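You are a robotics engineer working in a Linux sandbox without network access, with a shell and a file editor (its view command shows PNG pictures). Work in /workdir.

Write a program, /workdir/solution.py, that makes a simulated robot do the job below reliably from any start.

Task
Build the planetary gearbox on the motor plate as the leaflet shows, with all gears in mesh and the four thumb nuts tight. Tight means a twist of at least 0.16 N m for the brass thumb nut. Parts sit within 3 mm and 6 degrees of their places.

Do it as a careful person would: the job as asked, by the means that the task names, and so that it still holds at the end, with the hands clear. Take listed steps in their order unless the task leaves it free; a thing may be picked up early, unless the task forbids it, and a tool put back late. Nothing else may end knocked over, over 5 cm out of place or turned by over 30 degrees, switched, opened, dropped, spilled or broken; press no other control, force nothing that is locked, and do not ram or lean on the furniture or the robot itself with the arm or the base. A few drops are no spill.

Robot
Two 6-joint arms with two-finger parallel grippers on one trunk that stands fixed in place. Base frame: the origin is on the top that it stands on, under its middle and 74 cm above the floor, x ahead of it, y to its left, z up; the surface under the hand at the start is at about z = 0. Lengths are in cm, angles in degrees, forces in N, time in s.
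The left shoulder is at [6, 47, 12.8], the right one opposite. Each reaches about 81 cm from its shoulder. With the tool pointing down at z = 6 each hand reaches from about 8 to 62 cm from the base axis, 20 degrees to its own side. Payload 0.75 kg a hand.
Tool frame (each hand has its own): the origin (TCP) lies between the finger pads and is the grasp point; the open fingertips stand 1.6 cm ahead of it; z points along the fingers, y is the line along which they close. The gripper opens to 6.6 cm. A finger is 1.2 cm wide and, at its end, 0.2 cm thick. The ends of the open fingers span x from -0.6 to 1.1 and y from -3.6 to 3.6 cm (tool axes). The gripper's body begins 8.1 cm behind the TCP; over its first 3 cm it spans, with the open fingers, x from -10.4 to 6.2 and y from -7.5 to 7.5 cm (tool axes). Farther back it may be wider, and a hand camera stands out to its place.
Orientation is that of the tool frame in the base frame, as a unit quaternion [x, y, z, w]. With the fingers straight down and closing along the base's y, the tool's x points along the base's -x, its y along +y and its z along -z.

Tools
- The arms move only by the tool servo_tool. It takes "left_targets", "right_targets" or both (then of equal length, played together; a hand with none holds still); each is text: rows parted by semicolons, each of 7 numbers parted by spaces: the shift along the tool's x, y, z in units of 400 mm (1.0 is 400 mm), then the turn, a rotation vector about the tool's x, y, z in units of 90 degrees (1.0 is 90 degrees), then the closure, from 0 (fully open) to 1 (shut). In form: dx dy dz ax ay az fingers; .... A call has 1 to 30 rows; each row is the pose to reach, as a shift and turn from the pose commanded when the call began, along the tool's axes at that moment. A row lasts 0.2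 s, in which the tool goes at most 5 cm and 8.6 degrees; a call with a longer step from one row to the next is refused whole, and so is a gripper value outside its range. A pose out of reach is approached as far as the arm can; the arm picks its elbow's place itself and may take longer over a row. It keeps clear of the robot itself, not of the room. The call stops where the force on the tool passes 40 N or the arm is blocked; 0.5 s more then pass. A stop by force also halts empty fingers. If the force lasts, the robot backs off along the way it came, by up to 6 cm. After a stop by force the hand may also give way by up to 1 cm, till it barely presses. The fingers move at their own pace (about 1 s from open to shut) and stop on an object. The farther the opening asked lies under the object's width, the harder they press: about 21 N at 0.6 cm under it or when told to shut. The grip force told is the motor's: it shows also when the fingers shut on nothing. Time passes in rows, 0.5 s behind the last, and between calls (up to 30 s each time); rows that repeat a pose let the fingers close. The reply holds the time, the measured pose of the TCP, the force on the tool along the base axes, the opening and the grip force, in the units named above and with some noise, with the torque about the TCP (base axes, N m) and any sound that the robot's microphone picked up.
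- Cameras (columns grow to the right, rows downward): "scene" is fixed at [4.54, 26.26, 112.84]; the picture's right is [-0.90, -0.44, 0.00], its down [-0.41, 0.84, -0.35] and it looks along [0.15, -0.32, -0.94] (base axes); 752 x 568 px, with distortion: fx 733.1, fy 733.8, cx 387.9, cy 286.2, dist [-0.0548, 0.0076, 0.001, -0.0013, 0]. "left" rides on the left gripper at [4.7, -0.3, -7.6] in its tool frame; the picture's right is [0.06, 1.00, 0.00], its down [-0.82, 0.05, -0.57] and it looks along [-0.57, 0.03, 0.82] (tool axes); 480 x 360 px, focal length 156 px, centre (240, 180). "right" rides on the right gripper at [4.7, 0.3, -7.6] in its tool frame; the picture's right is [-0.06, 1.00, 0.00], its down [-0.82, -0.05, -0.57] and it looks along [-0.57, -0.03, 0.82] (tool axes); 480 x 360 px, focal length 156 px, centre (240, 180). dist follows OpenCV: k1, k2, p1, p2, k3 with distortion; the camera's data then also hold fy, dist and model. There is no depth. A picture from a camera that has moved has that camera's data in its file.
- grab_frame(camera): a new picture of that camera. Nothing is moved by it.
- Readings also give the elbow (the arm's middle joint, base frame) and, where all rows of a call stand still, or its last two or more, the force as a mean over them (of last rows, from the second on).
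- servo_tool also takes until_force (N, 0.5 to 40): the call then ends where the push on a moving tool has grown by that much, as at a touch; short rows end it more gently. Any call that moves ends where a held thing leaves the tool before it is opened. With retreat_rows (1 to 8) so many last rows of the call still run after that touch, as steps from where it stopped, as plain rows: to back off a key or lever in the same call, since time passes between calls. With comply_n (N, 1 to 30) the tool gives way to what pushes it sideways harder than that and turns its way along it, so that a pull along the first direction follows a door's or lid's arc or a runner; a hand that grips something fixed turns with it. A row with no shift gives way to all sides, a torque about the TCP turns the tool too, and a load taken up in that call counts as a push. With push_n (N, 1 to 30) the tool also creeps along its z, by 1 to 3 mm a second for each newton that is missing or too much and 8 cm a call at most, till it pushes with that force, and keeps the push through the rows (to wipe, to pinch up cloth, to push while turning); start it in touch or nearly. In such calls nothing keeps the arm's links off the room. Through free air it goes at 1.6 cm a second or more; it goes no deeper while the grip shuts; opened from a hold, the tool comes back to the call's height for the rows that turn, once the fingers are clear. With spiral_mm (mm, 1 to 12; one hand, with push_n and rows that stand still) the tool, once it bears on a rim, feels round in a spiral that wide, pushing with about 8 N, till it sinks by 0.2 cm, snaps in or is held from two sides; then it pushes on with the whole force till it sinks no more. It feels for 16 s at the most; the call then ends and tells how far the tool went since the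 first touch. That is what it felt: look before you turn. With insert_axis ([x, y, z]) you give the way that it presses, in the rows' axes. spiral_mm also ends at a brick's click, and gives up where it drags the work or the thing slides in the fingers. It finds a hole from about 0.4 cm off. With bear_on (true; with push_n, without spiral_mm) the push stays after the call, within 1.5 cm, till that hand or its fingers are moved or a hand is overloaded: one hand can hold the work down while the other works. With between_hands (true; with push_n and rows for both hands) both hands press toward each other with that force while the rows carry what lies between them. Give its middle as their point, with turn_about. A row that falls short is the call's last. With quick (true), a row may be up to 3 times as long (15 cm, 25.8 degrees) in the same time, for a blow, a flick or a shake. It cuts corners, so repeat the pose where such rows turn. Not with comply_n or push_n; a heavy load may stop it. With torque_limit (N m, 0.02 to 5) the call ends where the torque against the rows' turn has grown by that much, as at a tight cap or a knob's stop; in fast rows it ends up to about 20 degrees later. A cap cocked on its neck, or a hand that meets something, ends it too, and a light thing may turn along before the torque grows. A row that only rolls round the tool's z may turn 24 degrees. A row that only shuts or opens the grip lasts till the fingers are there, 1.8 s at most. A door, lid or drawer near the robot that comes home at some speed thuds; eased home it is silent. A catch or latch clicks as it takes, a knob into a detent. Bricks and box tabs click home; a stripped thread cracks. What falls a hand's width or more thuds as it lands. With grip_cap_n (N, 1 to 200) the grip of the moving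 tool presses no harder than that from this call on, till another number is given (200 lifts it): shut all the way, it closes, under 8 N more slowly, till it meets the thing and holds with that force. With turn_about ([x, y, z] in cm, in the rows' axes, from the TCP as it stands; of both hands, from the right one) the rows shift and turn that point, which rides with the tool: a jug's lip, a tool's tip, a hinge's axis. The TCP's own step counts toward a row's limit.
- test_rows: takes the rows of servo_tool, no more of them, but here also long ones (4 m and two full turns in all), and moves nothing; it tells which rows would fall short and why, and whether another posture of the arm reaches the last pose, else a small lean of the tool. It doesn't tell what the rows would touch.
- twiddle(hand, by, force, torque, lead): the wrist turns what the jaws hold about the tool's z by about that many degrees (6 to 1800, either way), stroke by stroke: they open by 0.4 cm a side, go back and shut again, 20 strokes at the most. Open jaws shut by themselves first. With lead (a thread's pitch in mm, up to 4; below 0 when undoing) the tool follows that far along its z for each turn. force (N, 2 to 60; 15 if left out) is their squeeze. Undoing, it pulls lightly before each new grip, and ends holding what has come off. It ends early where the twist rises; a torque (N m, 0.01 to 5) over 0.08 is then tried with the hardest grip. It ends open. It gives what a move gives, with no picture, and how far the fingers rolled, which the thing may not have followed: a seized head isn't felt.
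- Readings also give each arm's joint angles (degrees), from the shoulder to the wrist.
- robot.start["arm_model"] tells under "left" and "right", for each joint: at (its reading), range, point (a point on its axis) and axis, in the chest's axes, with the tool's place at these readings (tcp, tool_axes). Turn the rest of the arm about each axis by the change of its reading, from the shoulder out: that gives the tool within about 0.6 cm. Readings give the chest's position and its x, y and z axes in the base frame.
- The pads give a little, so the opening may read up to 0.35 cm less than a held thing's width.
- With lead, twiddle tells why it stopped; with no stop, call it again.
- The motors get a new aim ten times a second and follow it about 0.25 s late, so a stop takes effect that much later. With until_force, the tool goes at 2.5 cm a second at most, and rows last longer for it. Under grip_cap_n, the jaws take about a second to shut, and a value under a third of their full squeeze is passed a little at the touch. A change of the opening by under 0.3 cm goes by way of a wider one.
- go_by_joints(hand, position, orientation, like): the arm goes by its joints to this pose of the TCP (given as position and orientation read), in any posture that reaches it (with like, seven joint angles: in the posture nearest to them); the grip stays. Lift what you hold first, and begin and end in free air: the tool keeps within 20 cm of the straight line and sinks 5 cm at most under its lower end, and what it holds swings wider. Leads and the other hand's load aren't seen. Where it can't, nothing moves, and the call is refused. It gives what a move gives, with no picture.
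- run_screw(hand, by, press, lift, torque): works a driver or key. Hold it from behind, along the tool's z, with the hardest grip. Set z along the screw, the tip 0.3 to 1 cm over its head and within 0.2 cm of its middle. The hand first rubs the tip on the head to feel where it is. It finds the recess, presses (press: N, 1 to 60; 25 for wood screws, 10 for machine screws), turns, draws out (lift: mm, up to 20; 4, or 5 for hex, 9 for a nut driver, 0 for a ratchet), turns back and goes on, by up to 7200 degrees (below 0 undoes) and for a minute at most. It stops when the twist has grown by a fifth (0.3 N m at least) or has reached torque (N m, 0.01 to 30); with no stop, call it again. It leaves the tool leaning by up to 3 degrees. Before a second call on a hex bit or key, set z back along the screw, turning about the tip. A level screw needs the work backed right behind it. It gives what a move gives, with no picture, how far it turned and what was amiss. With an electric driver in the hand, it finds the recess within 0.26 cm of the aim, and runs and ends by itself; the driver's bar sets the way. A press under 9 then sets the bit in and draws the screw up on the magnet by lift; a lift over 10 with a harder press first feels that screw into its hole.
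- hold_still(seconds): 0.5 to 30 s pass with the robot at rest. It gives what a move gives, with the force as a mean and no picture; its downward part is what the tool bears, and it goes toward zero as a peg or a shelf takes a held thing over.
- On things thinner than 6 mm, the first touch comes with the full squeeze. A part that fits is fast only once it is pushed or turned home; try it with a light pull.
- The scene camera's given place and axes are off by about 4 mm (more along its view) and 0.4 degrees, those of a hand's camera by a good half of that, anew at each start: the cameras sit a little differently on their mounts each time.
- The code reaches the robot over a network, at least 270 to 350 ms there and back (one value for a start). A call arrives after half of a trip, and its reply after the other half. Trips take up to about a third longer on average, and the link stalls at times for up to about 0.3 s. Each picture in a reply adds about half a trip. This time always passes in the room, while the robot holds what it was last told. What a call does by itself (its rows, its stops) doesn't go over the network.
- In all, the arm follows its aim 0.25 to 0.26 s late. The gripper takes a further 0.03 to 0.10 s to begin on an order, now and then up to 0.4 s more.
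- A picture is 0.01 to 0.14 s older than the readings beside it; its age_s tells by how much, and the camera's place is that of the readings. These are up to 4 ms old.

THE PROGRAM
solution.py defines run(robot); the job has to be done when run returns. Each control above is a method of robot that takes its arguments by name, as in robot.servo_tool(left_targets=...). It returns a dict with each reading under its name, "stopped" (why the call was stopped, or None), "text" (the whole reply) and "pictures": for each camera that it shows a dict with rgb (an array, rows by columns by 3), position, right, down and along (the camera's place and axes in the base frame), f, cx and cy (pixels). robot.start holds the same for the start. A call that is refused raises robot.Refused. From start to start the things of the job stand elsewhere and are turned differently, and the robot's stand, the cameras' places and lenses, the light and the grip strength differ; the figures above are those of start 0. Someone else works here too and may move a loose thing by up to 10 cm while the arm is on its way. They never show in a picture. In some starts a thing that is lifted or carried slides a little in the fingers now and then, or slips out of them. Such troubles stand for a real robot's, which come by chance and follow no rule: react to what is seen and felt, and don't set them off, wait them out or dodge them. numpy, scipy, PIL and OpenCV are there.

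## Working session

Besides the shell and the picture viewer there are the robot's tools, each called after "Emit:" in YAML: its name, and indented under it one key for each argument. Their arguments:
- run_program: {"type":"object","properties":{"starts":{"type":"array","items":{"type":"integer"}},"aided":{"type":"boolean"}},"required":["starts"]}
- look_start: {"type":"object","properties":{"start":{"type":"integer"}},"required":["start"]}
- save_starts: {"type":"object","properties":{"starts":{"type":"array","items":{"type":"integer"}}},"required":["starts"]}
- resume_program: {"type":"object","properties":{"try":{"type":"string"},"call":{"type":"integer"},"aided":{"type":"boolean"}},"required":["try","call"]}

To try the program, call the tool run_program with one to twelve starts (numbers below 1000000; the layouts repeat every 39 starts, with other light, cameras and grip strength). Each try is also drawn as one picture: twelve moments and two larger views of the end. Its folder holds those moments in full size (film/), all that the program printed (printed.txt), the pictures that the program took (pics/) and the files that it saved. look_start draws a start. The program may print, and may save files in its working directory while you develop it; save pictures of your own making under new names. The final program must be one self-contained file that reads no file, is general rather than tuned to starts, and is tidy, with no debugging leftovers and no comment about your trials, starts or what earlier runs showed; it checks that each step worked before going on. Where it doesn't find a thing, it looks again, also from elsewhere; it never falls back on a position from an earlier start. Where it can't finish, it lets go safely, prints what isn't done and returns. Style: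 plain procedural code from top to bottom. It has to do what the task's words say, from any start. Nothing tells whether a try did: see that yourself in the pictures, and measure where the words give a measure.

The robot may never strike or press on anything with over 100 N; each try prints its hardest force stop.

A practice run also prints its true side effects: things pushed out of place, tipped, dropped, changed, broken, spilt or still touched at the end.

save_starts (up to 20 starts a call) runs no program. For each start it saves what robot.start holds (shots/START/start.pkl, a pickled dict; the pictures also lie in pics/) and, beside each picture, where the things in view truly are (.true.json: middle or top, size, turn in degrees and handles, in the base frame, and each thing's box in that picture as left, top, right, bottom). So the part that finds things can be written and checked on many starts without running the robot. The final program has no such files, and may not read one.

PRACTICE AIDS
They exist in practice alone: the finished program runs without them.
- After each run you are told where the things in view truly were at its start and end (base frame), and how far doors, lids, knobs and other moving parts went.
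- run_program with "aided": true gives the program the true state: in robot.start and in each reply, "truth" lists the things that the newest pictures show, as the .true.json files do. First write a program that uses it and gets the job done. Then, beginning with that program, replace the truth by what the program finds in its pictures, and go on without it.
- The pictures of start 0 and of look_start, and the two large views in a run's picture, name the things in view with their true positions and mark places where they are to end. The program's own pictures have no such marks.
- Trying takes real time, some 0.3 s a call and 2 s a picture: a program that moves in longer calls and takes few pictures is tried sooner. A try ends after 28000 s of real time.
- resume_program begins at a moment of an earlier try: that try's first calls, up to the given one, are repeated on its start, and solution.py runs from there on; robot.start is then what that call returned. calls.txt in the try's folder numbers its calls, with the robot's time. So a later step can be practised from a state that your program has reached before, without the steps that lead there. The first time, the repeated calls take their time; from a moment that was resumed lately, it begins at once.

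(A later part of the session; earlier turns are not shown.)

Emit:
run_program:
  starts: [131,132,133,134,135,136,137,138,139,140,141,142]
  aided: false

```text
start 131: the program ran to its end; ended at 1196 s after 604 calls; force stops 0; side effects: none; picture: runs/045_start131/film.png
truly, at the start (base frame, cm): sun gear middle [29.4, -15.1, 1.7], turned -137.0 degrees; planet bearing middle [11.5, -29.6, 0.6], turned 154.0 degrees; planet gear middle [19.6, -17.9, 1.2], turned -122.0 degrees; pin spacer middle [16.8, -26.1, 1.3], turned -176.0 degrees; planet bearing middle [46.4, -33.4, 0.6], turned -105.0 degrees; planet gear middle [20.8, -35.8, 1.2], turned 98.0 degrees; pin spacer middle [28.8, -25.1, 1.3], turned 70.0 degrees; planet bearing middle [47.8, -20.1, 0.6], turned 147.0 degrees; planet gear middle [15.5, -2.8, 1.2], turned -134.0 degrees; pin spacer middle [44.9, -1.1, 1.3], turned -33.0 degrees; planet bearing middle [23.8, 4.6, 0.6], turned 99.0 degrees; planet gear middle [37.0, -15.1, 1.2], turned -104.0 degrees; pin spacer middle [31.7, -21.2, 1.3], turned 6.0 degrees; ring gear middle [21.0, 21.1, 1.2], turned 8.0 degrees; cross brace middle [40.8, 17.9, 0.5], turned -110.0 degrees; brass thumb nut middle [33.5, 28.5, 0.9], turned -101.0 degrees
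truly, at the end (base frame, cm): sun gear middle [33.5, 0.0, 7.6], turned -99.0 degrees; planet gear middle [36.1, -2.6, 7.1], turned -36.0 degrees; planet gear middle [36.1, 2.7, 7.1], turned 12.0 degrees; planet gear middle [30.9, 2.6, 7.1], turned -98.0 degrees; planet gear middle [30.9, -2.7, 7.1], turned -106.0 degrees; ring gear middle [33.6, 0.0, 7.0], turned 8.0 degrees; cross brace middle [33.5, 0.0, 10.2], turned -135.0 degrees; brass thumb nut middle [36.2, 2.7, 11.5], turned -168.0 degrees; brass thumb nut middle [30.8, -2.7, 11.5], turned 54.0 degrees; brass thumb nut middle [30.8, 2.7, 11.5], turned 129.0 degrees; brass thumb nut middle [36.2, -2.7, 11.5], turned 102.0 degrees; clamp nut middle [27.0, -54.0, 8.4], turned -90.0 degrees; fan guard middle [27.0, -62.0, 6.2], turned -90.0 degrees; cooling fan middle [27.0, -62.0, 5.9], turned -90.0 degrees; burnt stepper driver middle [23.5, -44.5, 1.2], turned -76.0 degrees; fan deck middle [27.0, -62.0, 4.8], turned -90.0 degrees
The gearbox is built and its four nuts are tight.

start 132: the program ran to its end; ended at 1411 s after 713 calls; force stops 0; side effects: none; picture: runs/045_start132/film.png
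truly, at the start (base frame, cm): sun gear middle [40.3, -14.5, 1.7], turned 46.0 degrees; planet bearing middle [47.8, 15.8, 0.6], turned 72.0 degrees; planet gear middle [6.2, 17.1, 1.2], turned 147.0 degrees; pin spacer middle [37.4, -2.1, 1.3], turned 108.0 degrees; planet bearing middle [48.3, 21.3, 0.6], turned -110.0 degrees; planet gear middle [17.7, 23.9, 1.2], turned 33.0 degrees; pin spacer middle [41.7, -1.7, 1.3], turned 142.0 degrees; planet bearing middle [17.3, -6.5, 0.6], turned 27.0 degrees; planet gear middle [17.7, 13.9, 1.2], turned 120.0 degrees; pin spacer middle [39.6, 14.5, 1.3], turned -17.0 degrees; planet bearing middle [45.0, 41.5, 0.6], turned 39.0 degrees; planet gear middle [57.4, -0.3, 1.2], turned 50.0 degrees; pin spacer middle [45.3, 29.2, 1.3], turned -132.0 degrees; ring gear middle [29.5, 51.5, 1.2], turned -78.0 degrees; cross brace middle [38.6, 69.9, 0.5], turned -136.0 degrees; brass thumb nut middle [15.8, 35.4, 0.9], turned -140.0 degrees
truly, at the end (base frame, cm): sun gear middle [33.5, 30.0, 7.6], turned 158.0 degrees; planet gear middle [30.8, 32.6, 7.1], turned 171.0 degrees; planet gear middle [36.2, 27.4, 7.1], turned 50.0 degrees; planet gear middle [36.1, 32.7, 7.1], turned 120.0 degrees; pin spacer middle [30.8, 32.7, 8.4], turned -6.0 degrees; planet gear middle [30.9, 27.4, 7.1], turned -138.0 degrees; ring gear middle [33.5, 30.0, 7.0], turned -87.0 degrees; cross brace middle [33.5, 30.0, 10.2], turned -135.0 degrees; brass thumb nut middle [30.8, 32.7, 11.5], turned -133.0 degrees; brass thumb nut middle [36.2, 27.3, 11.5], turned -57.0 degrees; brass thumb nut middle [21.0, 68.8, 0.9], turned 51.0 degrees; brass thumb nut middle [13.9, 57.7, 0.9], turned 61.0 degrees; clamp nut middle [27.0, -40.0,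 8.4], turned -90.0 degrees; scrap tray middle [27.5, -55.5, 1.5], turned -94.0 degrees; fan guard middle [27.0, -32.0, 6.2], turned -90.0 degrees; cooling fan middle [27.0, -32.0, 5.9], turned -90.0 degrees
truly, parts that move: teal kit box right back ear turns from 90 (shut) to 0 (open) degrees: 0 at the start, 0 to 0 on the way, 0 at the end; teal kit box right lid wing turns from 90 (shut) to 0 (open) degrees: 0 at the start, 0 to 0 on the way, 0 at the end; teal kit box right side turns from 90 (shut) to 0 (open) degrees: 0 at the start, 0 to 0 on the way, 0 at the end; teal kit box back wall turns from 90 (shut) to 0 (open) degrees: -0 at the start, -0 to -0 on the way, -0 at the end
Not fitted: 2 nut

start 133: the program ran to its end; ended at 1184 s after 585 calls; force stops 0; side effects: none; picture: runs/045_start133/film.png
truly, at the start (base frame, cm): sun gear middle [41.2, -15.2, 1.7], turned -149.0 degrees; planet bearing middle [28.3, -28.0, 0.6], turned 140.0 degrees; planet gear middle [15.8, -35.9, 1.2], turned -78.0 degrees; pin spacer middle [32.5, -24.7, 1.3], turned 100.0 degrees; planet bearing middle [50.2, -35.1, 0.6], turned 115.0 degrees; planet gear middle [11.3, -2.2, 1.2], turned 77.0 degrees; pin spacer middle [51.1, -15.1, 1.3], turned -59.0 degrees; planet bearing middle [31.0, -44.5, 0.6], turned 24.0 degrees; planet gear middle [47.8, -5.5, 1.2], turned -155.0 degrees; pin spacer middle [49.5, -30.8, 1.3], turned -18.0 degrees; planet bearing middle [6.6, -18.0, 0.6], turned -10.0 degrees; planet gear middle [22.3, -12.8, 1.2], turned -37.0 degrees; pin spacer middle [37.8, -40.9, 1.3], turned -18.0 degrees; ring gear middle [7.6, 28.7, 1.2], turned 12.0 degrees; cross brace middle [24.7, 16.5, 0.5], turned 66.0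 degrees; brass thumb nut middle [16.4, 6.2, 0.9], turned 66.0 degrees
truly, at the end (base frame, cm): sun gear middle [33.5, 0.0, 7.6], turned -104.0 degrees; planet gear middle [36.2, -2.6, 7.1], turned 27.0 degrees; planet gear middle [30.9, 2.6, 7.1], turned -154.0 degrees; pin spacer middle [36.1, 2.7, 8.4], turned -14.0 degrees; planet gear middle [36.1, 2.7, 7.1], turned -165.0 degrees; planet gear middle [30.9, -2.6, 7.1], turned -42.0 degrees; ring gear middle [33.6, 0.0, 7.0], turned 24.0 degrees; cross brace middle [33.5, 0.0, 10.2], turned 45.0 degrees; brass thumb nut middle [30.8, 2.7, 11.5], turned 99.0 degrees; brass thumb nut middle [36.2, -2.6, 11.5], turned 73.0 degrees; brass thumb nut middle [30.8, -2.6, 11.5], turned -6.0 degrees; brass thumb nut middle [36.2, 2.7, 11.5], turned -101.0 degrees; clamp nut middle [27.0, -54.0, 8.4], turned -90.0 degrees; fan guard middle [27.0, -62.0, 6.2], turned -90.0 degrees; cooling fan middle [27.0, -62.0, 5.9], turned -90.0 degrees; burnt stepper driver middle [23.5, -44.5, 1.2], turned -76.0 degrees
The gearbox is built and its four nuts are tight.

start 134: the program ran to its end; ended at 1299 s after 611 calls; force stops 0; side effects: none; picture: runs/045_start134/film.png
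truly, at the start (base frame, cm): sun gear middle [37.2, -9.3, 1.7], turned 176.0 degrees; planet bearing middle [12.5, -17.6, 0.6], turned -151.0 degrees; planet gear middle [28.2, -8.7, 1.2], turned -113.0 degrees; pin spacer middle [23.9, 13.4, 1.3], turned -176.0 degrees; planet bearing middle [48.8, -4.4, 0.6], turned -62.0 degrees; planet gear middle [11.5, 2.1, 1.2], turned 137.0 degrees; pin spacer middle [45.7, 9.4, 1.3], turned -3.0 degrees; planet bearing middle [46.6, -11.2, 0.6], turned -43.0 degrees; planet gear middle [12.3, -7.7, 1.2], turned 109.0 degrees; pin spacer middle [40.4, -36.7, 1.3], turned 165.0 degrees; planet bearing middle [47.3, -32.6, 0.6], turned -151.0 degrees; planet gear middle [48.6, -18.7, 1.2], turned -11.0 degrees; pin spacer middle [42.1, -20.4, 1.3], turned 84.0 degrees; ring gear middle [29.3, 26.0, 1.2], turned -85.0 degrees; cross brace middle [45.4, 23.2, 0.5], turned -47.0 degrees; brass thumb nut middle [34.4, 41.1, 0.9], turned 166.0 degrees
truly, at the end (base frame, cm): sun gear middle [33.5, 5.0, 7.6], turned 169.0 degrees; planet gear middle [30.9, 2.4, 7.1], turned -105.0 degrees; pin spacer middle [36.2, 7.7, 8.4], turned 142.0 degrees; planet gear middle [36.1, 7.6, 7.1], turned -167.0 degrees; planet gear middle [30.9, 7.6, 7.1], turned 162.0 degrees; planet gear middle [36.2, 2.4, 7.1], turned 25.0 degrees; ring gear middle [33.5, 5.1, 7.0], turned -120.0 degrees; cross brace middle [33.5, 5.0, 10.2], turned -135.0 degrees; brass thumb nut middle [36.2, 7.7, 11.5], turned 77.0 degrees; brass thumb nut middle [30.8, 2.3, 11.5], turned 126.0 degrees; brass thumb nut middle [30.8, 7.7, 11.5], turned -61.0 degrees; brass thumb nut middle [36.2, 2.3, 11.5], turned -161.0 degrees; clamp nut middle [27.0, -49.0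, 8.4], turned -90.0 degrees; fan guard middle [27.0, -57.0, 6.2], turned -90.0 degrees; cooling fan middle [27.0, -57.0, 5.9], turned -90.0 degrees; fan deck middle [27.0, -57.0, 4.8], turned -90.0 degrees
The gearbox is built and its four nuts are tight.

start 135: the program ran to its end; ended at 1375 s after 669 calls; force stops 0; side effects: none; picture: runs/045_start135/film.png
truly, at the start (base frame, cm): sun gear middle [41.6, 5.8, 1.7], turned 1.0 degrees; planet bearing middle [19.5, -11.3, 0.6], turned 52.0 degrees; planet gear middle [17.9, -18.4, 1.2], turned 63.0 degrees; pin spacer middle [31.3, -20.7, 1.3], turned -137.0 degrees; planet bearing middle [6.7, -5.1, 0.6], turned -37.0 degrees; planet gear middle [16.8, 3.0, 1.2], turned 25.0 degrees; pin spacer middle [37.6, -24.1, 1.3], turned 113.0 degrees; planet bearing middle [14.8, -26.7, 0.6], turned -96.0 degrees; planet gear middle [42.6, -1.8, 1.2], turned 26.0 degrees; pin spacer middle [4.8, -9.3, 1.3], turned 120.0 degrees; planet bearing middle [30.8, -13.6, 0.6], turned -28.0 degrees; planet gear middle [41.0, -11.2, 1.2], turned -73.0 degrees; pin spacer middle [33.6, -30.5, 1.3], turned 144.0 degrees; ring gear middle [26.7, 21.8, 1.2], turned -151.0 degrees; cross brace middle [41.6, 48.3, 0.5], turned -162.0 degrees; brass thumb nut middle [12.8, 12.4, 0.9], turned 58.0 degrees
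truly, at the end (base frame, cm): sun gear middle [28.5, 5.0, 7.6], turned -25.0 degrees; planet gear middle [25.9, 2.4, 7.1], turned 40.0 degrees; planet gear middle [25.8, 7.6, 7.1], turned -29.0 degrees; planet gear middle [31.1, 7.7, 7.1], turned -56.0 degrees; planet gear middle [31.2, 2.4, 7.1], turned 12.0 degrees; ring gear middle [28.5, 5.0, 7.0], turned -169.0 degrees; cross brace middle [28.5, 5.0, 10.2], turned -135.0 degrees; brass thumb nut middle [25.8, 7.7, 11.5], turned 99.0 degrees; brass thumb nut middle [25.8, 2.4, 11.5], turned -115.0 degrees; brass thumb nut middle [31.2, 2.4, 11.5], turned 59.0 degrees; brass thumb nut middle [31.1, 7.7, 11.5], turned 8.0 degrees; clamp nut middle [22.0, -49.0, 8.4], turned -90.0 degrees; fan guard middle [22.0, -57.0, 6.2], turned -90.0 degrees; cooling fan middle [22.0, -57.0, 5.9], turned -90.0 degrees; fan deck middle [22.0, -57.0, 4.8], turned -90.0 degrees; clamp nut middle [22.0, -65.0, 8.4], turned -90.0 degrees
The gearbox is built and its four nuts are tight.

start 136: the program ran to its end; ended at 1314 s after 631 calls; force stops 0; side effects: none; picture: runs/045_start136/film.png
truly, at the start (base frame, cm): sun gear middle [24.6, -10.9, 1.7], turned -65.0 degrees; planet bearing middle [44.6, -31.1, 0.6], turned -88.0 degrees; planet gear middle [22.3, 15.4, 1.2], turned -170.0 degrees; pin spacer middle [27.6, -33.5, 1.3], turned 174.0 degrees; planet bearing middle [15.4, -24.6, 0.6], turned 76.0 degrees; planet gear middle [8.6, -9.7, 1.2], turned 29.0 degrees; pin spacer middle [10.5, -29.9, 1.3], turned -27.0 degrees; planet bearing middle [47.2, -21.1, 0.6], turned -32.0 degrees; planet gear middle [46.4, 16.4, 1.2], turned 109.0 degrees; pin spacer middle [53.5, -19.4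, 1.3], turned 0.0 degrees; planet bearing middle [33.1, -36.2, 0.6], turned 23.0 degrees; planet gear middle [45.4, -4.6, 1.2], turned -109.0 degrees; pin spacer middle [19.9, -4.8, 1.3], turned -171.0 degrees; ring gear middle [25.8, 28.5, 1.2], turned -91.0 degrees; cross brace middle [56.1, 34.6, 0.5], turned -156.0 degrees; brass thumb nut middle [36.2, 42.8, 0.9], turned 83.0 degrees
truly, at the end (base frame, cm): sun gear middle [33.5, 5.0, 7.6], turned -77.0 degrees; planet gear middle [36.2, 2.4, 7.1], turned -153.0 degrees; planet gear middle [30.9, 2.4, 7.1], turned -24.0 degrees; pin spacer middle [36.1, 7.7, 8.4], turned 7.0 degrees; planet gear middle [30.8, 7.6, 7.1], turned 109.0 degrees; planet gear middle [36.1, 7.7, 7.1], turned 179.0 degrees; ring gear middle [33.4, 5.0, 7.0], turned -126.0 degrees; cross brace middle [33.5, 5.0, 10.2], turned 45.0 degrees; brass thumb nut middle [36.1, 7.7, 11.5], turned -10.0 degrees; brass thumb nut middle [30.8, 2.4, 11.5], turned -117.0 degrees; brass thumb nut middle [30.8, 7.7, 11.5], turned -42.0 degrees; brass thumb nut middle [36.2, 2.4, 11.5], turned -154.0 degrees; clamp nut middle [27.0, -49.0, 8.4], turned -90.0 degrees; fan guard middle [27.0, -57.0, 6.2], turned -90.0 degrees; cooling fan middle [27.0, -57.0, 5.9], turned -90.0 degrees; fan deck middle [27.0, -57.0, 4.8], turned -90.0 degrees
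The gearbox is built and its four nuts are tight.

start 137: the program ran to its end; ended at 1206 s after 606 calls; force stops 0; side effects: none; picture: runs/045_start137/film.png
truly, at the start (base frame, cm): sun gear middle [41.6, -18.1, 1.7], turned 3.0 degrees; planet bearing middle [39.7, -24.2, 0.6], turned -165.0 degrees; planet gear middle [43.0, -2.5, 1.2], turned 134.0 degrees; pin spacer middle [12.1, -13.3, 1.3], turned -89.0 degrees; planet bearing middle [32.2, -27.2, 0.6], turned -72.0 degrees; planet gear middle [50.7, -32.6, 1.2], turned 43.0 degrees; pin spacer middle [24.9, -39.1, 1.3], turned -140.0 degrees; planet bearing middle [24.5, -26.6, 0.6], turned 101.0 degrees; planet gear middle [0.0, -28.2, 1.2], turned -33.0 degrees; pin spacer middle [33.9, -36.1, 1.3], turned -36.0 degrees; planet bearing middle [18.4, -24.0, 0.6], turned -15.0 degrees; planet gear middle [31.5, -16.0, 1.2], turned -140.0 degrees; pin spacer middle [5.0, -14.5, 1.3], turned 85.0 degrees; ring gear middle [22.7, 19.7, 1.2], turned -80.0 degrees; cross brace middle [40.3, 22.6, 0.5], turned -157.0 degrees; brass thumb nut middle [10.3, 6.0, 0.9], turned -179.0 degrees
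truly, at the end (base frame, cm): sun gear middle [28.5, 0.0, 7.6], turned 39.0 degrees; planet gear middle [31.1, 2.6, 7.1], turned 119.0 degrees; planet gear middle [31.1, -2.6, 7.1], turned -91.0 degrees; pin spacer middle [25.8, 2.6, 8.4], turned -98.0 degrees; planet gear middle [25.9, 2.6, 7.1], turned -29.0 degrees; pin spacer middle [25.9, -2.6, 8.4], turned -1.0 degrees; planet gear middle [25.9, -2.7, 7.1], turned -157.0 degrees; pin spacer middle [31.1, 2.6, 8.4], turned 84.0 degrees; ring gear middle [28.6, -0.1, 7.0], turned -95.0 degrees; cross brace middle [28.5, 0.0, 10.2], turned -135.0 degrees; brass thumb nut middle [25.8, -2.7, 11.5], turned 150.0 degrees; brass thumb nut middle [31.2, -2.7, 11.5], turned 94.0 degrees; brass thumb nut middle [25.8, 2.7, 11.5], turned -83.0 degrees; brass thumb nut middle [31.2, 2.7, 11.5], turned 89.0 degrees; clamp nut middle [22.0, -54.0, 8.4], turned -90.0 degrees; fan guard middle [22.0, -62.0, 6.2], turned -90.0 degrees
The gearbox is built and its four nuts are tight.

start 138: the program ran to its end; ended at 1260 s after 625 calls; force stops 0; side effects: none; picture: runs/045_start138/film.png
truly, at the start (base frame, cm): sun gear middle [45.7, -0.3, 1.7], turned 98.0 degrees; planet bearing middle [46.2, -29.1, 0.6], turned 81.0 degrees; planet gear middle [40.7, -21.2, 1.2], turned -174.0 degrees; pin spacer middle [30.1, -14.8, 1.3], turned 51.0 degrees; planet bearing middle [17.3, -11.8, 0.6], turned 37.0 degrees; planet gear middle [23.8, -5.9, 1.2], turned 25.0 degrees; pin spacer middle [37.4, -9.1, 1.3], turned 13.0 degrees; planet bearing middle [30.4, -9.4, 0.6], turned 163.0 degrees; planet gear middle [16.7, 2.7, 1.2], turned 27.0 degrees; pin spacer middle [31.5, -5.4, 1.3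], turned -50.0 degrees; planet bearing middle [25.1, 20.9, 0.6], turned 70.0 degrees; planet gear middle [23.2, -25.8, 1.2], turned 130.0 degrees; pin spacer middle [42.7, -16.0, 1.3], turned -123.0 degrees; ring gear middle [6.4, 22.4, 1.2], turned -134.0 degrees; cross brace middle [45.4, 51.8, 0.5], turned -121.0 degrees; brass thumb nut middle [43.9, 33.9, 0.9], turned -55.0 degrees
truly, at the end (base frame, cm): sun gear middle [33.5, 10.0, 7.6], turned 77.0 degrees; planet gear middle [30.9, 7.4, 7.1], turned -167.0 degrees; planet gear middle [30.8, 12.6, 7.1], turned 44.0 degrees; pin spacer middle [30.9, 12.7, 8.4], turned 8.0 degrees; planet gear middle [36.1, 7.4, 7.1], turned 46.0 degrees; planet gear middle [36.0, 12.7, 7.1], turned 97.0 degrees; pin spacer middle [36.2, 7.4, 8.4], turned -99.0 degrees; ring gear middle [33.4, 10.1, 7.0], turned -119.0 degrees; cross brace middle [33.4, 10.0, 10.2], turned 135.0 degrees; brass thumb nut middle [30.8, 12.7, 11.5], turned -74.0 degrees; brass thumb nut middle [30.8, 7.4, 11.5], turned -178.0 degrees; brass thumb nut middle [36.1, 12.7, 11.5], turned -21.0 degrees; brass thumb nut middle [36.1, 7.4, 11.5], turned -65.0 degrees; clamp nut middle [27.0, -44.0, 8.4], turned -90.0 degrees; fan guard middle [27.0, -52.0, 6.2], turned -90.0 degrees; cooling fan middle [27.0, -52.0, 5.9], turned -90.0 degrees
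The gearbox is built and its four nuts are tight.

start 139: the program ran to its end; ended at 1472 s after 740 calls; force stops 0; side effects: none; picture: runs/045_start139/film.png
truly, at the start (base frame, cm): sun gear middle [50.8, -4.5, 1.7], turned -57.0 degrees; planet bearing middle [49.2, -12.3, 0.6], turned -172.0 degrees; planet gear middle [21.4, 10.2, 1.2], turned 97.0 degrees; pin spacer middle [15.4, 5.4, 1.3], turned -146.0 degrees; planet bearing middle [33.2, -11.6, 0.6], turned 113.0 degrees; planet gear middle [42.6, -1.8, 1.2], turned 71.0 degrees; pin spacer middle [33.8, -6.8, 1.3], turned -136.0 degrees; planet bearing middle [40.8, -8.5, 0.6], turned 48.0 degrees; planet gear middle [40.3, -23.7, 1.2], turned 72.0 degrees; pin spacer middle [43.4, 5.0, 1.3], turned -103.0 degrees; planet bearing middle [15.0, 11.1, 0.6], turned 136.0 degrees; planet gear middle [34.8, 1.0, 1.2], turned 106.0 degrees; pin spacer middle [24.3, -7.7, 1.3], turned 143.0 degrees; ring gear middle [11.7, 28.5, 1.2], turned 148.0 degrees; cross brace middle [34.5, 37.5, 0.5], turned 15.0 degrees; brass thumb nut middle [16.5, 56.7, 0.9], turned -37.0 degrees
truly, at the end (base frame, cm): sun gear middle [33.5, 20.0, 7.6], turned -73.0 degrees; planet gear middle [36.1, 17.4, 7.1], turned 144.0 degrees; planet gear middle [36.1, 22.7, 7.1], turned 17.0 degrees; planet gear middle [30.9, 17.4, 7.1], turned 52.0 degrees; planet gear middle [30.8, 22.6, 7.1], turned 105.0 degrees; pin spacer middle [36.2, 22.7, 8.4], turned 156.0 degrees; ring gear middle [33.4, 20.1, 7.0], turned 158.0 degrees; cross brace middle [33.5, 20.0, 10.2], turned -45.0 degrees; brass thumb nut middle [30.8, 17.3, 11.5], turned -68.0 degrees; brass thumb nut middle [30.8,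 22.7, 11.5], turned -145.0 degrees; brass thumb nut middle [36.2, 22.7, 11.5], turned -140.0 degrees; brass thumb nut middle [36.2, 17.3, 11.5], turned -24.0 degrees; clamp nut middle [27.0, -50.0, 8.4], turned -90.0 degrees; fan guard middle [27.0, -42.0, 6.2], turned -90.0 degrees; cooling fan middle [27.0, -42.0, 5.9], turned -90.0 degrees; fan deck middle [27.0, -42.0, 4.8], turned -90.0 degrees
The gearbox is built and its four nuts are tight.

start 140: the program ran to its end; ended at 1888 s after 910 calls; force stops 0; side effects: none; picture: runs/045_start140/film.png
truly, at the start (base frame, cm): sun gear middle [30.9, -17.4, 1.7], turned -70.0 degrees; planet bearing middle [42.0, -5.2, 0.6], turned 127.0 degrees; planet gear middle [21.6, 24.7, 1.2], turned 128.0 degrees; pin spacer middle [11.9, 0.6, 1.3], turned -111.0 degrees; planet bearing middle [21.5, -8.4, 0.6], turned -18.0 degrees; planet gear middle [18.7, 10.6, 1.2], turned 37.0 degrees; pin spacer middle [54.6, -8.5, 1.3], turned 178.0 degrees; planet bearing middle [30.4, -5.0, 0.6], turned -47.0 degrees; planet gear middle [36.3, -1.5, 1.2], turned 93.0 degrees; pin spacer middle [36.1, 5.2, 1.3], turned 173.0 degrees; planet bearing middle [45.4, 15.3, 0.6], turned 72.0 degrees; planet gear middle [60.8, -12.2, 1.2], turned -19.0 degrees; pin spacer middle [54.9, -2.3, 1.3], turned -48.0 degrees; ring gear middle [34.0, 44.9, 1.2], turned -86.0 degrees; cross brace middle [28.9, 60.0, 0.5], turned -2.0 degrees; brass thumb nut middle [48.7, 54.2, 0.9], turned -152.0 degrees
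truly, at the end (base frame, cm): 
Not fitted: 1 nut

start 141: the program ran to its end; ended at 1292 s after 633 calls; force stops 0; side effects: none; picture: runs/045_start141/film.png
truly, at the start (base frame, cm): sun gear middle [46.4, 6.2, 1.7], turned -123.0 degrees; planet bearing middle [48.1, -16.4, 0.6], turned 150.0 degrees; planet gear middle [28.2, -18.8, 1.2], turned -63.0 degrees; pin spacer middle [41.6, -36.5, 1.3], turned 77.0 degrees; planet bearing middle [40.6, -17.2, 0.6], turned 135.0 degrees; planet gear middle [17.5, 3.7, 1.2], turned 37.0 degrees; pin spacer middle [41.0, -26.3, 1.3], turned 68.0 degrees; planet bearing middle [46.9, -8.9, 0.6], turned 27.0 degrees; planet gear middle [30.5, -32.5, 1.2], turned -109.0 degrees; pin spacer middle [51.3, -25.4, 1.3], turned 160.0 degrees; planet bearing middle [8.8, -21.6, 0.6], turned -84.0 degrees; planet gear middle [19.5, -8.6, 1.2], turned 24.0 degrees; pin spacer middle [61.5, -28.5, 1.3], turned 68.0 degrees; ring gear middle [25.6, 21.3, 1.2], turned -64.0 degrees; cross brace middle [29.6, 37.4, 0.5], turned -2.0 degrees; brass thumb nut middle [46.2, 28.1, 0.9], turned 18.0 degrees
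truly, at the end (base frame, cm): sun gear middle [33.5, 0.0, 7.6], turned -153.0 degrees; planet gear middle [30.9, -2.6, 7.1], turned -74.0 degrees; planet gear middle [30.9, 2.5, 7.1], turned 79.0 degrees; planet gear middle [36.1, 2.6, 7.1], turned -90.0 degrees; planet gear middle [36.2, -2.6, 7.1], turned 98.0 degrees; ring gear middle [33.4, 0.0, 7.0], turned -84.0 degrees; cross brace middle [33.5, 0.0, 10.2], turned -45.0 degrees; brass thumb nut middle [36.2, 2.7, 11.5], turned -55.0 degrees; brass thumb nut middle [30.8, 2.7, 11.5], turned -170.0 degrees; brass thumb nut middle [36.2, -2.7, 11.5], turned 166.0 degrees; brass thumb nut middle [30.8, -2.7, 11.5], turned -14.0 degrees; clamp nut middle [27.0, -54.0, 8.4], turned -90.0 degrees; fan guard middle [27.0, -62.0, 6.2], turned -90.0 degrees; cooling fan middle [27.0, -62.0, 5.9], turned -90.0 degrees; fan deck middle [27.0, -62.0, 4.8], turned -90.0 degrees; burnt stepper driver middle [23.5, -44.5, 1.2], turned -76.0 degrees
The gearbox is built and its four nuts are tight.

start 142: the program ran to its end; ended at 1390 s after 719 calls; force stops 0; side effects: none; picture: runs/045_start142/film.png
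truly, at the start (base frame, cm): sun gear middle [66.6, -27.2, 1.7], turned -92.0 degrees; planet bearing middle [42.0, -46.2, 0.6], turned 83.0 degrees; planet gear middle [20.8, 0.9, 1.2], turned 96.0 degrees; pin spacer middle [27.3, -20.8, 1.3], turned -174.0 degrees; planet bearing middle [19.6, -37.1, 0.6], turned 175.0 degrees; planet gear middle [21.1, -30.4, 1.2], turned 28.0 degrees; pin spacer middle [19.7, -15.8, 1.3], turned -10.0 degrees; planet bearing middle [39.9, -40.9, 0.6], turned 66.0 degrees; planet gear middle [39.1, -22.2, 1.2], turned 43.0 degrees; pin spacer middle [33.5, -31.1, 1.3], turned 17.0 degrees; planet bearing middle [12.4, -36.1, 0.6], turned 85.0 degrees; planet gear middle [32.2, -46.9, 1.2], turned -38.0 degrees; pin spacer middle [47.3, -29.0, 1.3], turned -62.0 degrees; ring gear middle [18.0, 13.7, 1.2], turned -170.0 degrees; cross brace middle [50.3, 28.8, 0.5], turned -12.0 degrees; brass thumb nut middle [46.1, 9.3, 0.9], turned -59.0 degrees
truly, at the end (base frame, cm): sun gear middle [33.5, -5.0, 7.6], turned -61.0 degrees; planet gear middle [36.2, -7.6, 7.1], turned -141.0 degrees; planet gear middle [36.1, -2.3, 7.1], turned 26.0 degrees; pin spacer middle [30.8, -2.3, 8.4], turned -14.0 degrees; planet gear middle [30.9, -7.6, 7.1], turned 48.0 degrees; planet gear middle [30.8, -2.4, 7.1], turned 57.0 degrees; pin spacer middle [36.1, -2.3, 8.4], turned 3.0 degrees; ring gear middle [33.6, -5.0, 7.0], turned -99.0 degrees; cross brace middle [33.5, -5.0, 10.2], turned -45.0 degrees; brass thumb nut middle [36.2, -2.3, 11.5], turned -89.0 degrees; brass thumb nut middle [30.9, -7.6, 11.5], turned -85.0 degrees; brass thumb nut middle [30.8, -2.3, 11.5], turned -130.0 degrees; brass thumb nut middle [36.2,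 -7.6, 11.5], turned 43.0 degrees; clamp nut middle [27.0, -59.0, 8.4], turned -90.0 degrees; burnt stepper driver middle [23.5, -49.5, 1.2], turned -76.0 degrees; gear motor middle [23.5, 49.0, 0.9], turned -70.0 degrees
The gearbox is built and its four nuts are tight.
```

```bash
cd /workdir; cat tools/fp.py; ls runs/045_start132 | head; cat runs/045_start132/printed.txt | tail -3; tail -3 runs/045_start132/calls.txt | cut -c1-200; ls runs/045_start132/pics | wc -l
```

```text
"""fp.py cols scale run n n n: pictures of a final-build run by file number"""
import sys, glob; sys.path.insert(0,'/workdir/tools')
from ds import *
ims=[];lab=[]
for n in sys.argv[4:]:
    for f in glob.glob(rd(sys.argv[3])+'/pics/%03d_*.png'%int(n)):
        im=cv2.imread(f)
        if im.shape[1]>480: im=cv2.resize(im,(480,362),interpolation=cv2.INTER_AREA)[:360]
        ims.append(im); lab.append(n)
mont(ims,'/workdir/view/a.png',int(sys.argv[1]),float(sys.argv[2]),lab)
calls.txt
film
film.png
pics
printed.txt
solution.py
Not fitted: 2 nut
711 1405.5 s servo_tool
712 1405.9 s grab_frame
713 1410.8 s servo_tool
522
```

View /workdir/runs/045_start132/film.png

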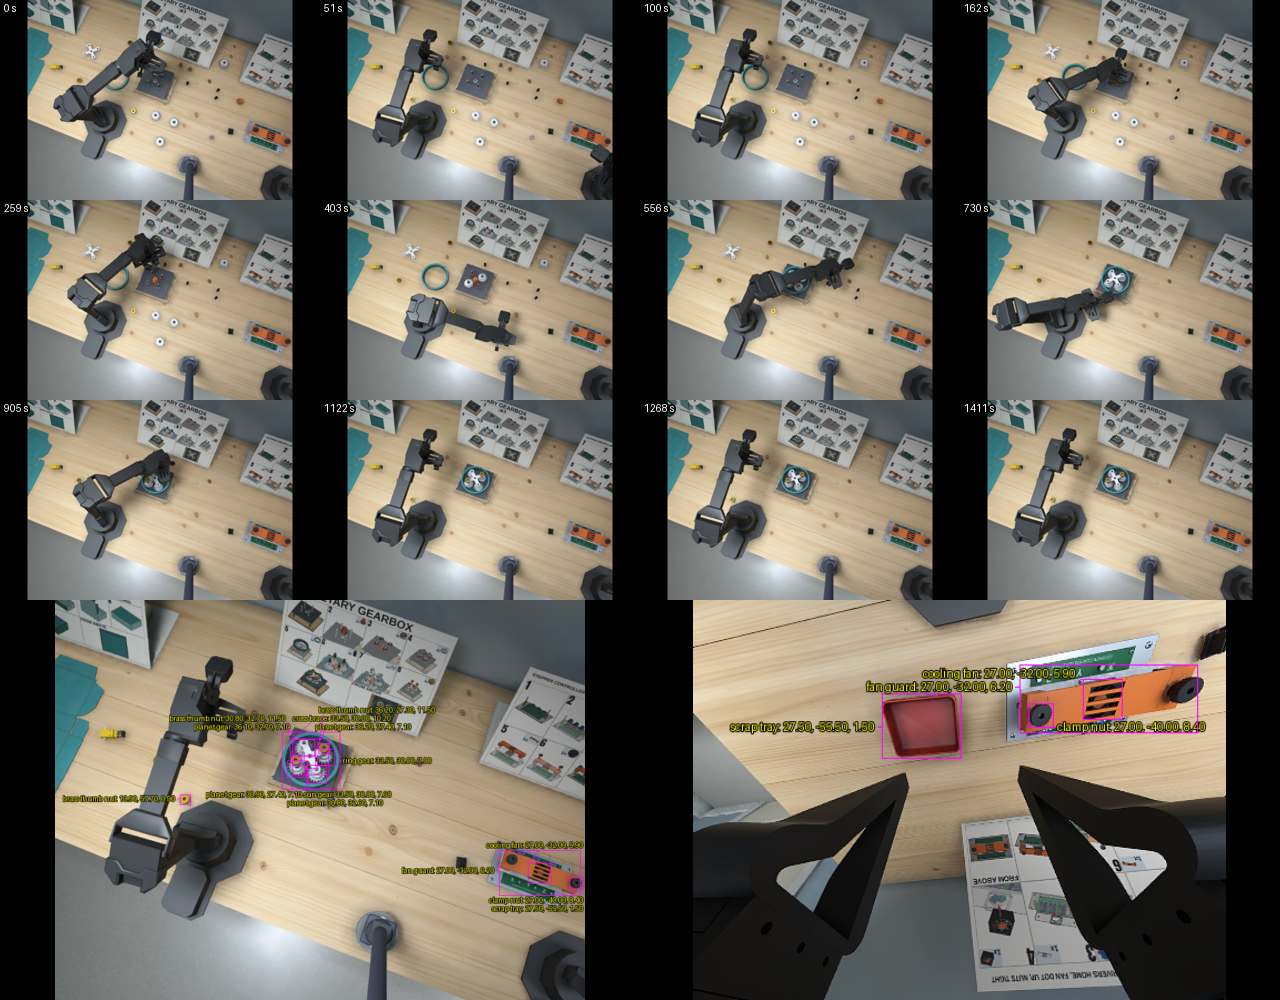

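View /workdir/runs/045_start140/film.png

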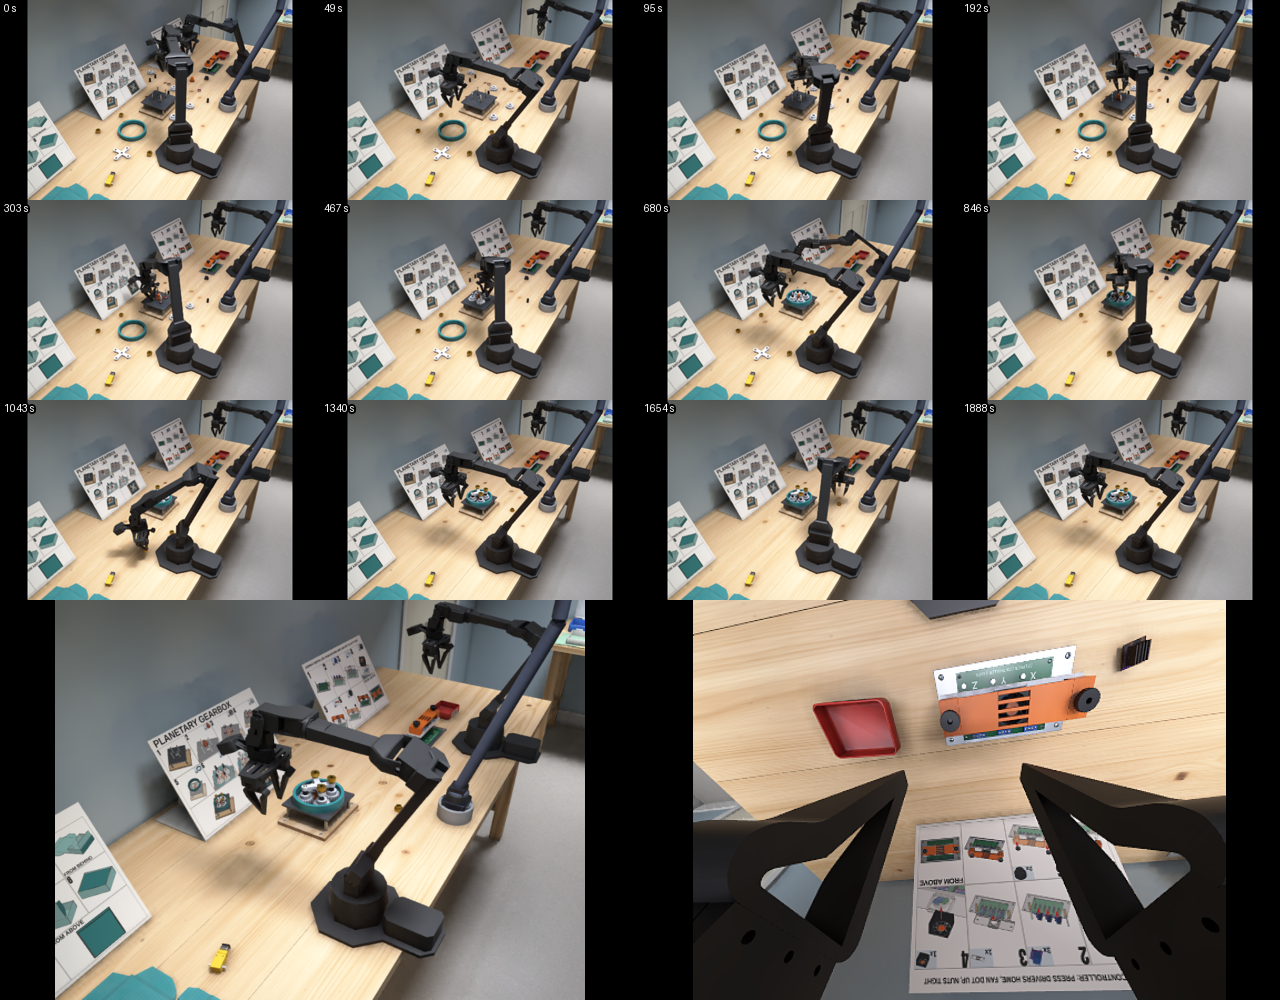

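```bash
cd /workdir && ls && ls runs | tail -15 && wc -l src/*.py solution.py && cmp solution.py solution_045.py && cat final.sh mk.sh && cat exp/full.py
```

```text
__pycache__
cache
cal2.pkl
exp
final.sh
kin.pkl
kin2.pkl
loc20.pkl
loc28.pkl
loc33.pkl
mk.sh
mv.pkl
pics
plates.pkl
pv.pkl
rests.pkl
runs
seat.pkl
seq28.pkl
shots
sight.pkl
solution.py
solution_045.py
src
src_028
src_033
src_035
src_041
src_042
src_043
src_044
src_045
start0
teeth.pkl
tools
view
044_start128
044_start129
044_start130
045_start131
045_start132
045_start133
045_start134
045_start135
045_start136
045_start137
045_start138
045_start139
045_start140
045_start141
045_start142
   202 src/a_base.py
   181 src/b_move.py
   177 src/c_sight.py
   146 src/d_parts.py
    44 src/devlib.py
   241 src/e_survey.py
   249 src/f_plan.py
   107 src/g_start.py
    82 src/g_stray.py
   499 src/h_job.py
    46 src/z_dev.py
  1850 solution.py
  3824 total
#!/bin/bash
cd /workdir; cat src/[a-h]_*.py | grep -vE '^\s*say\(' > solution.py; python -m py_compile solution.py && wc -l solution.py
#!/bin/bash
cd /workdir; cat src/[a-y]_*.py "$@" src/z_dev.py > solution.py; python -m py_compile solution.py

def main(robot):
    _run(robot)
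```

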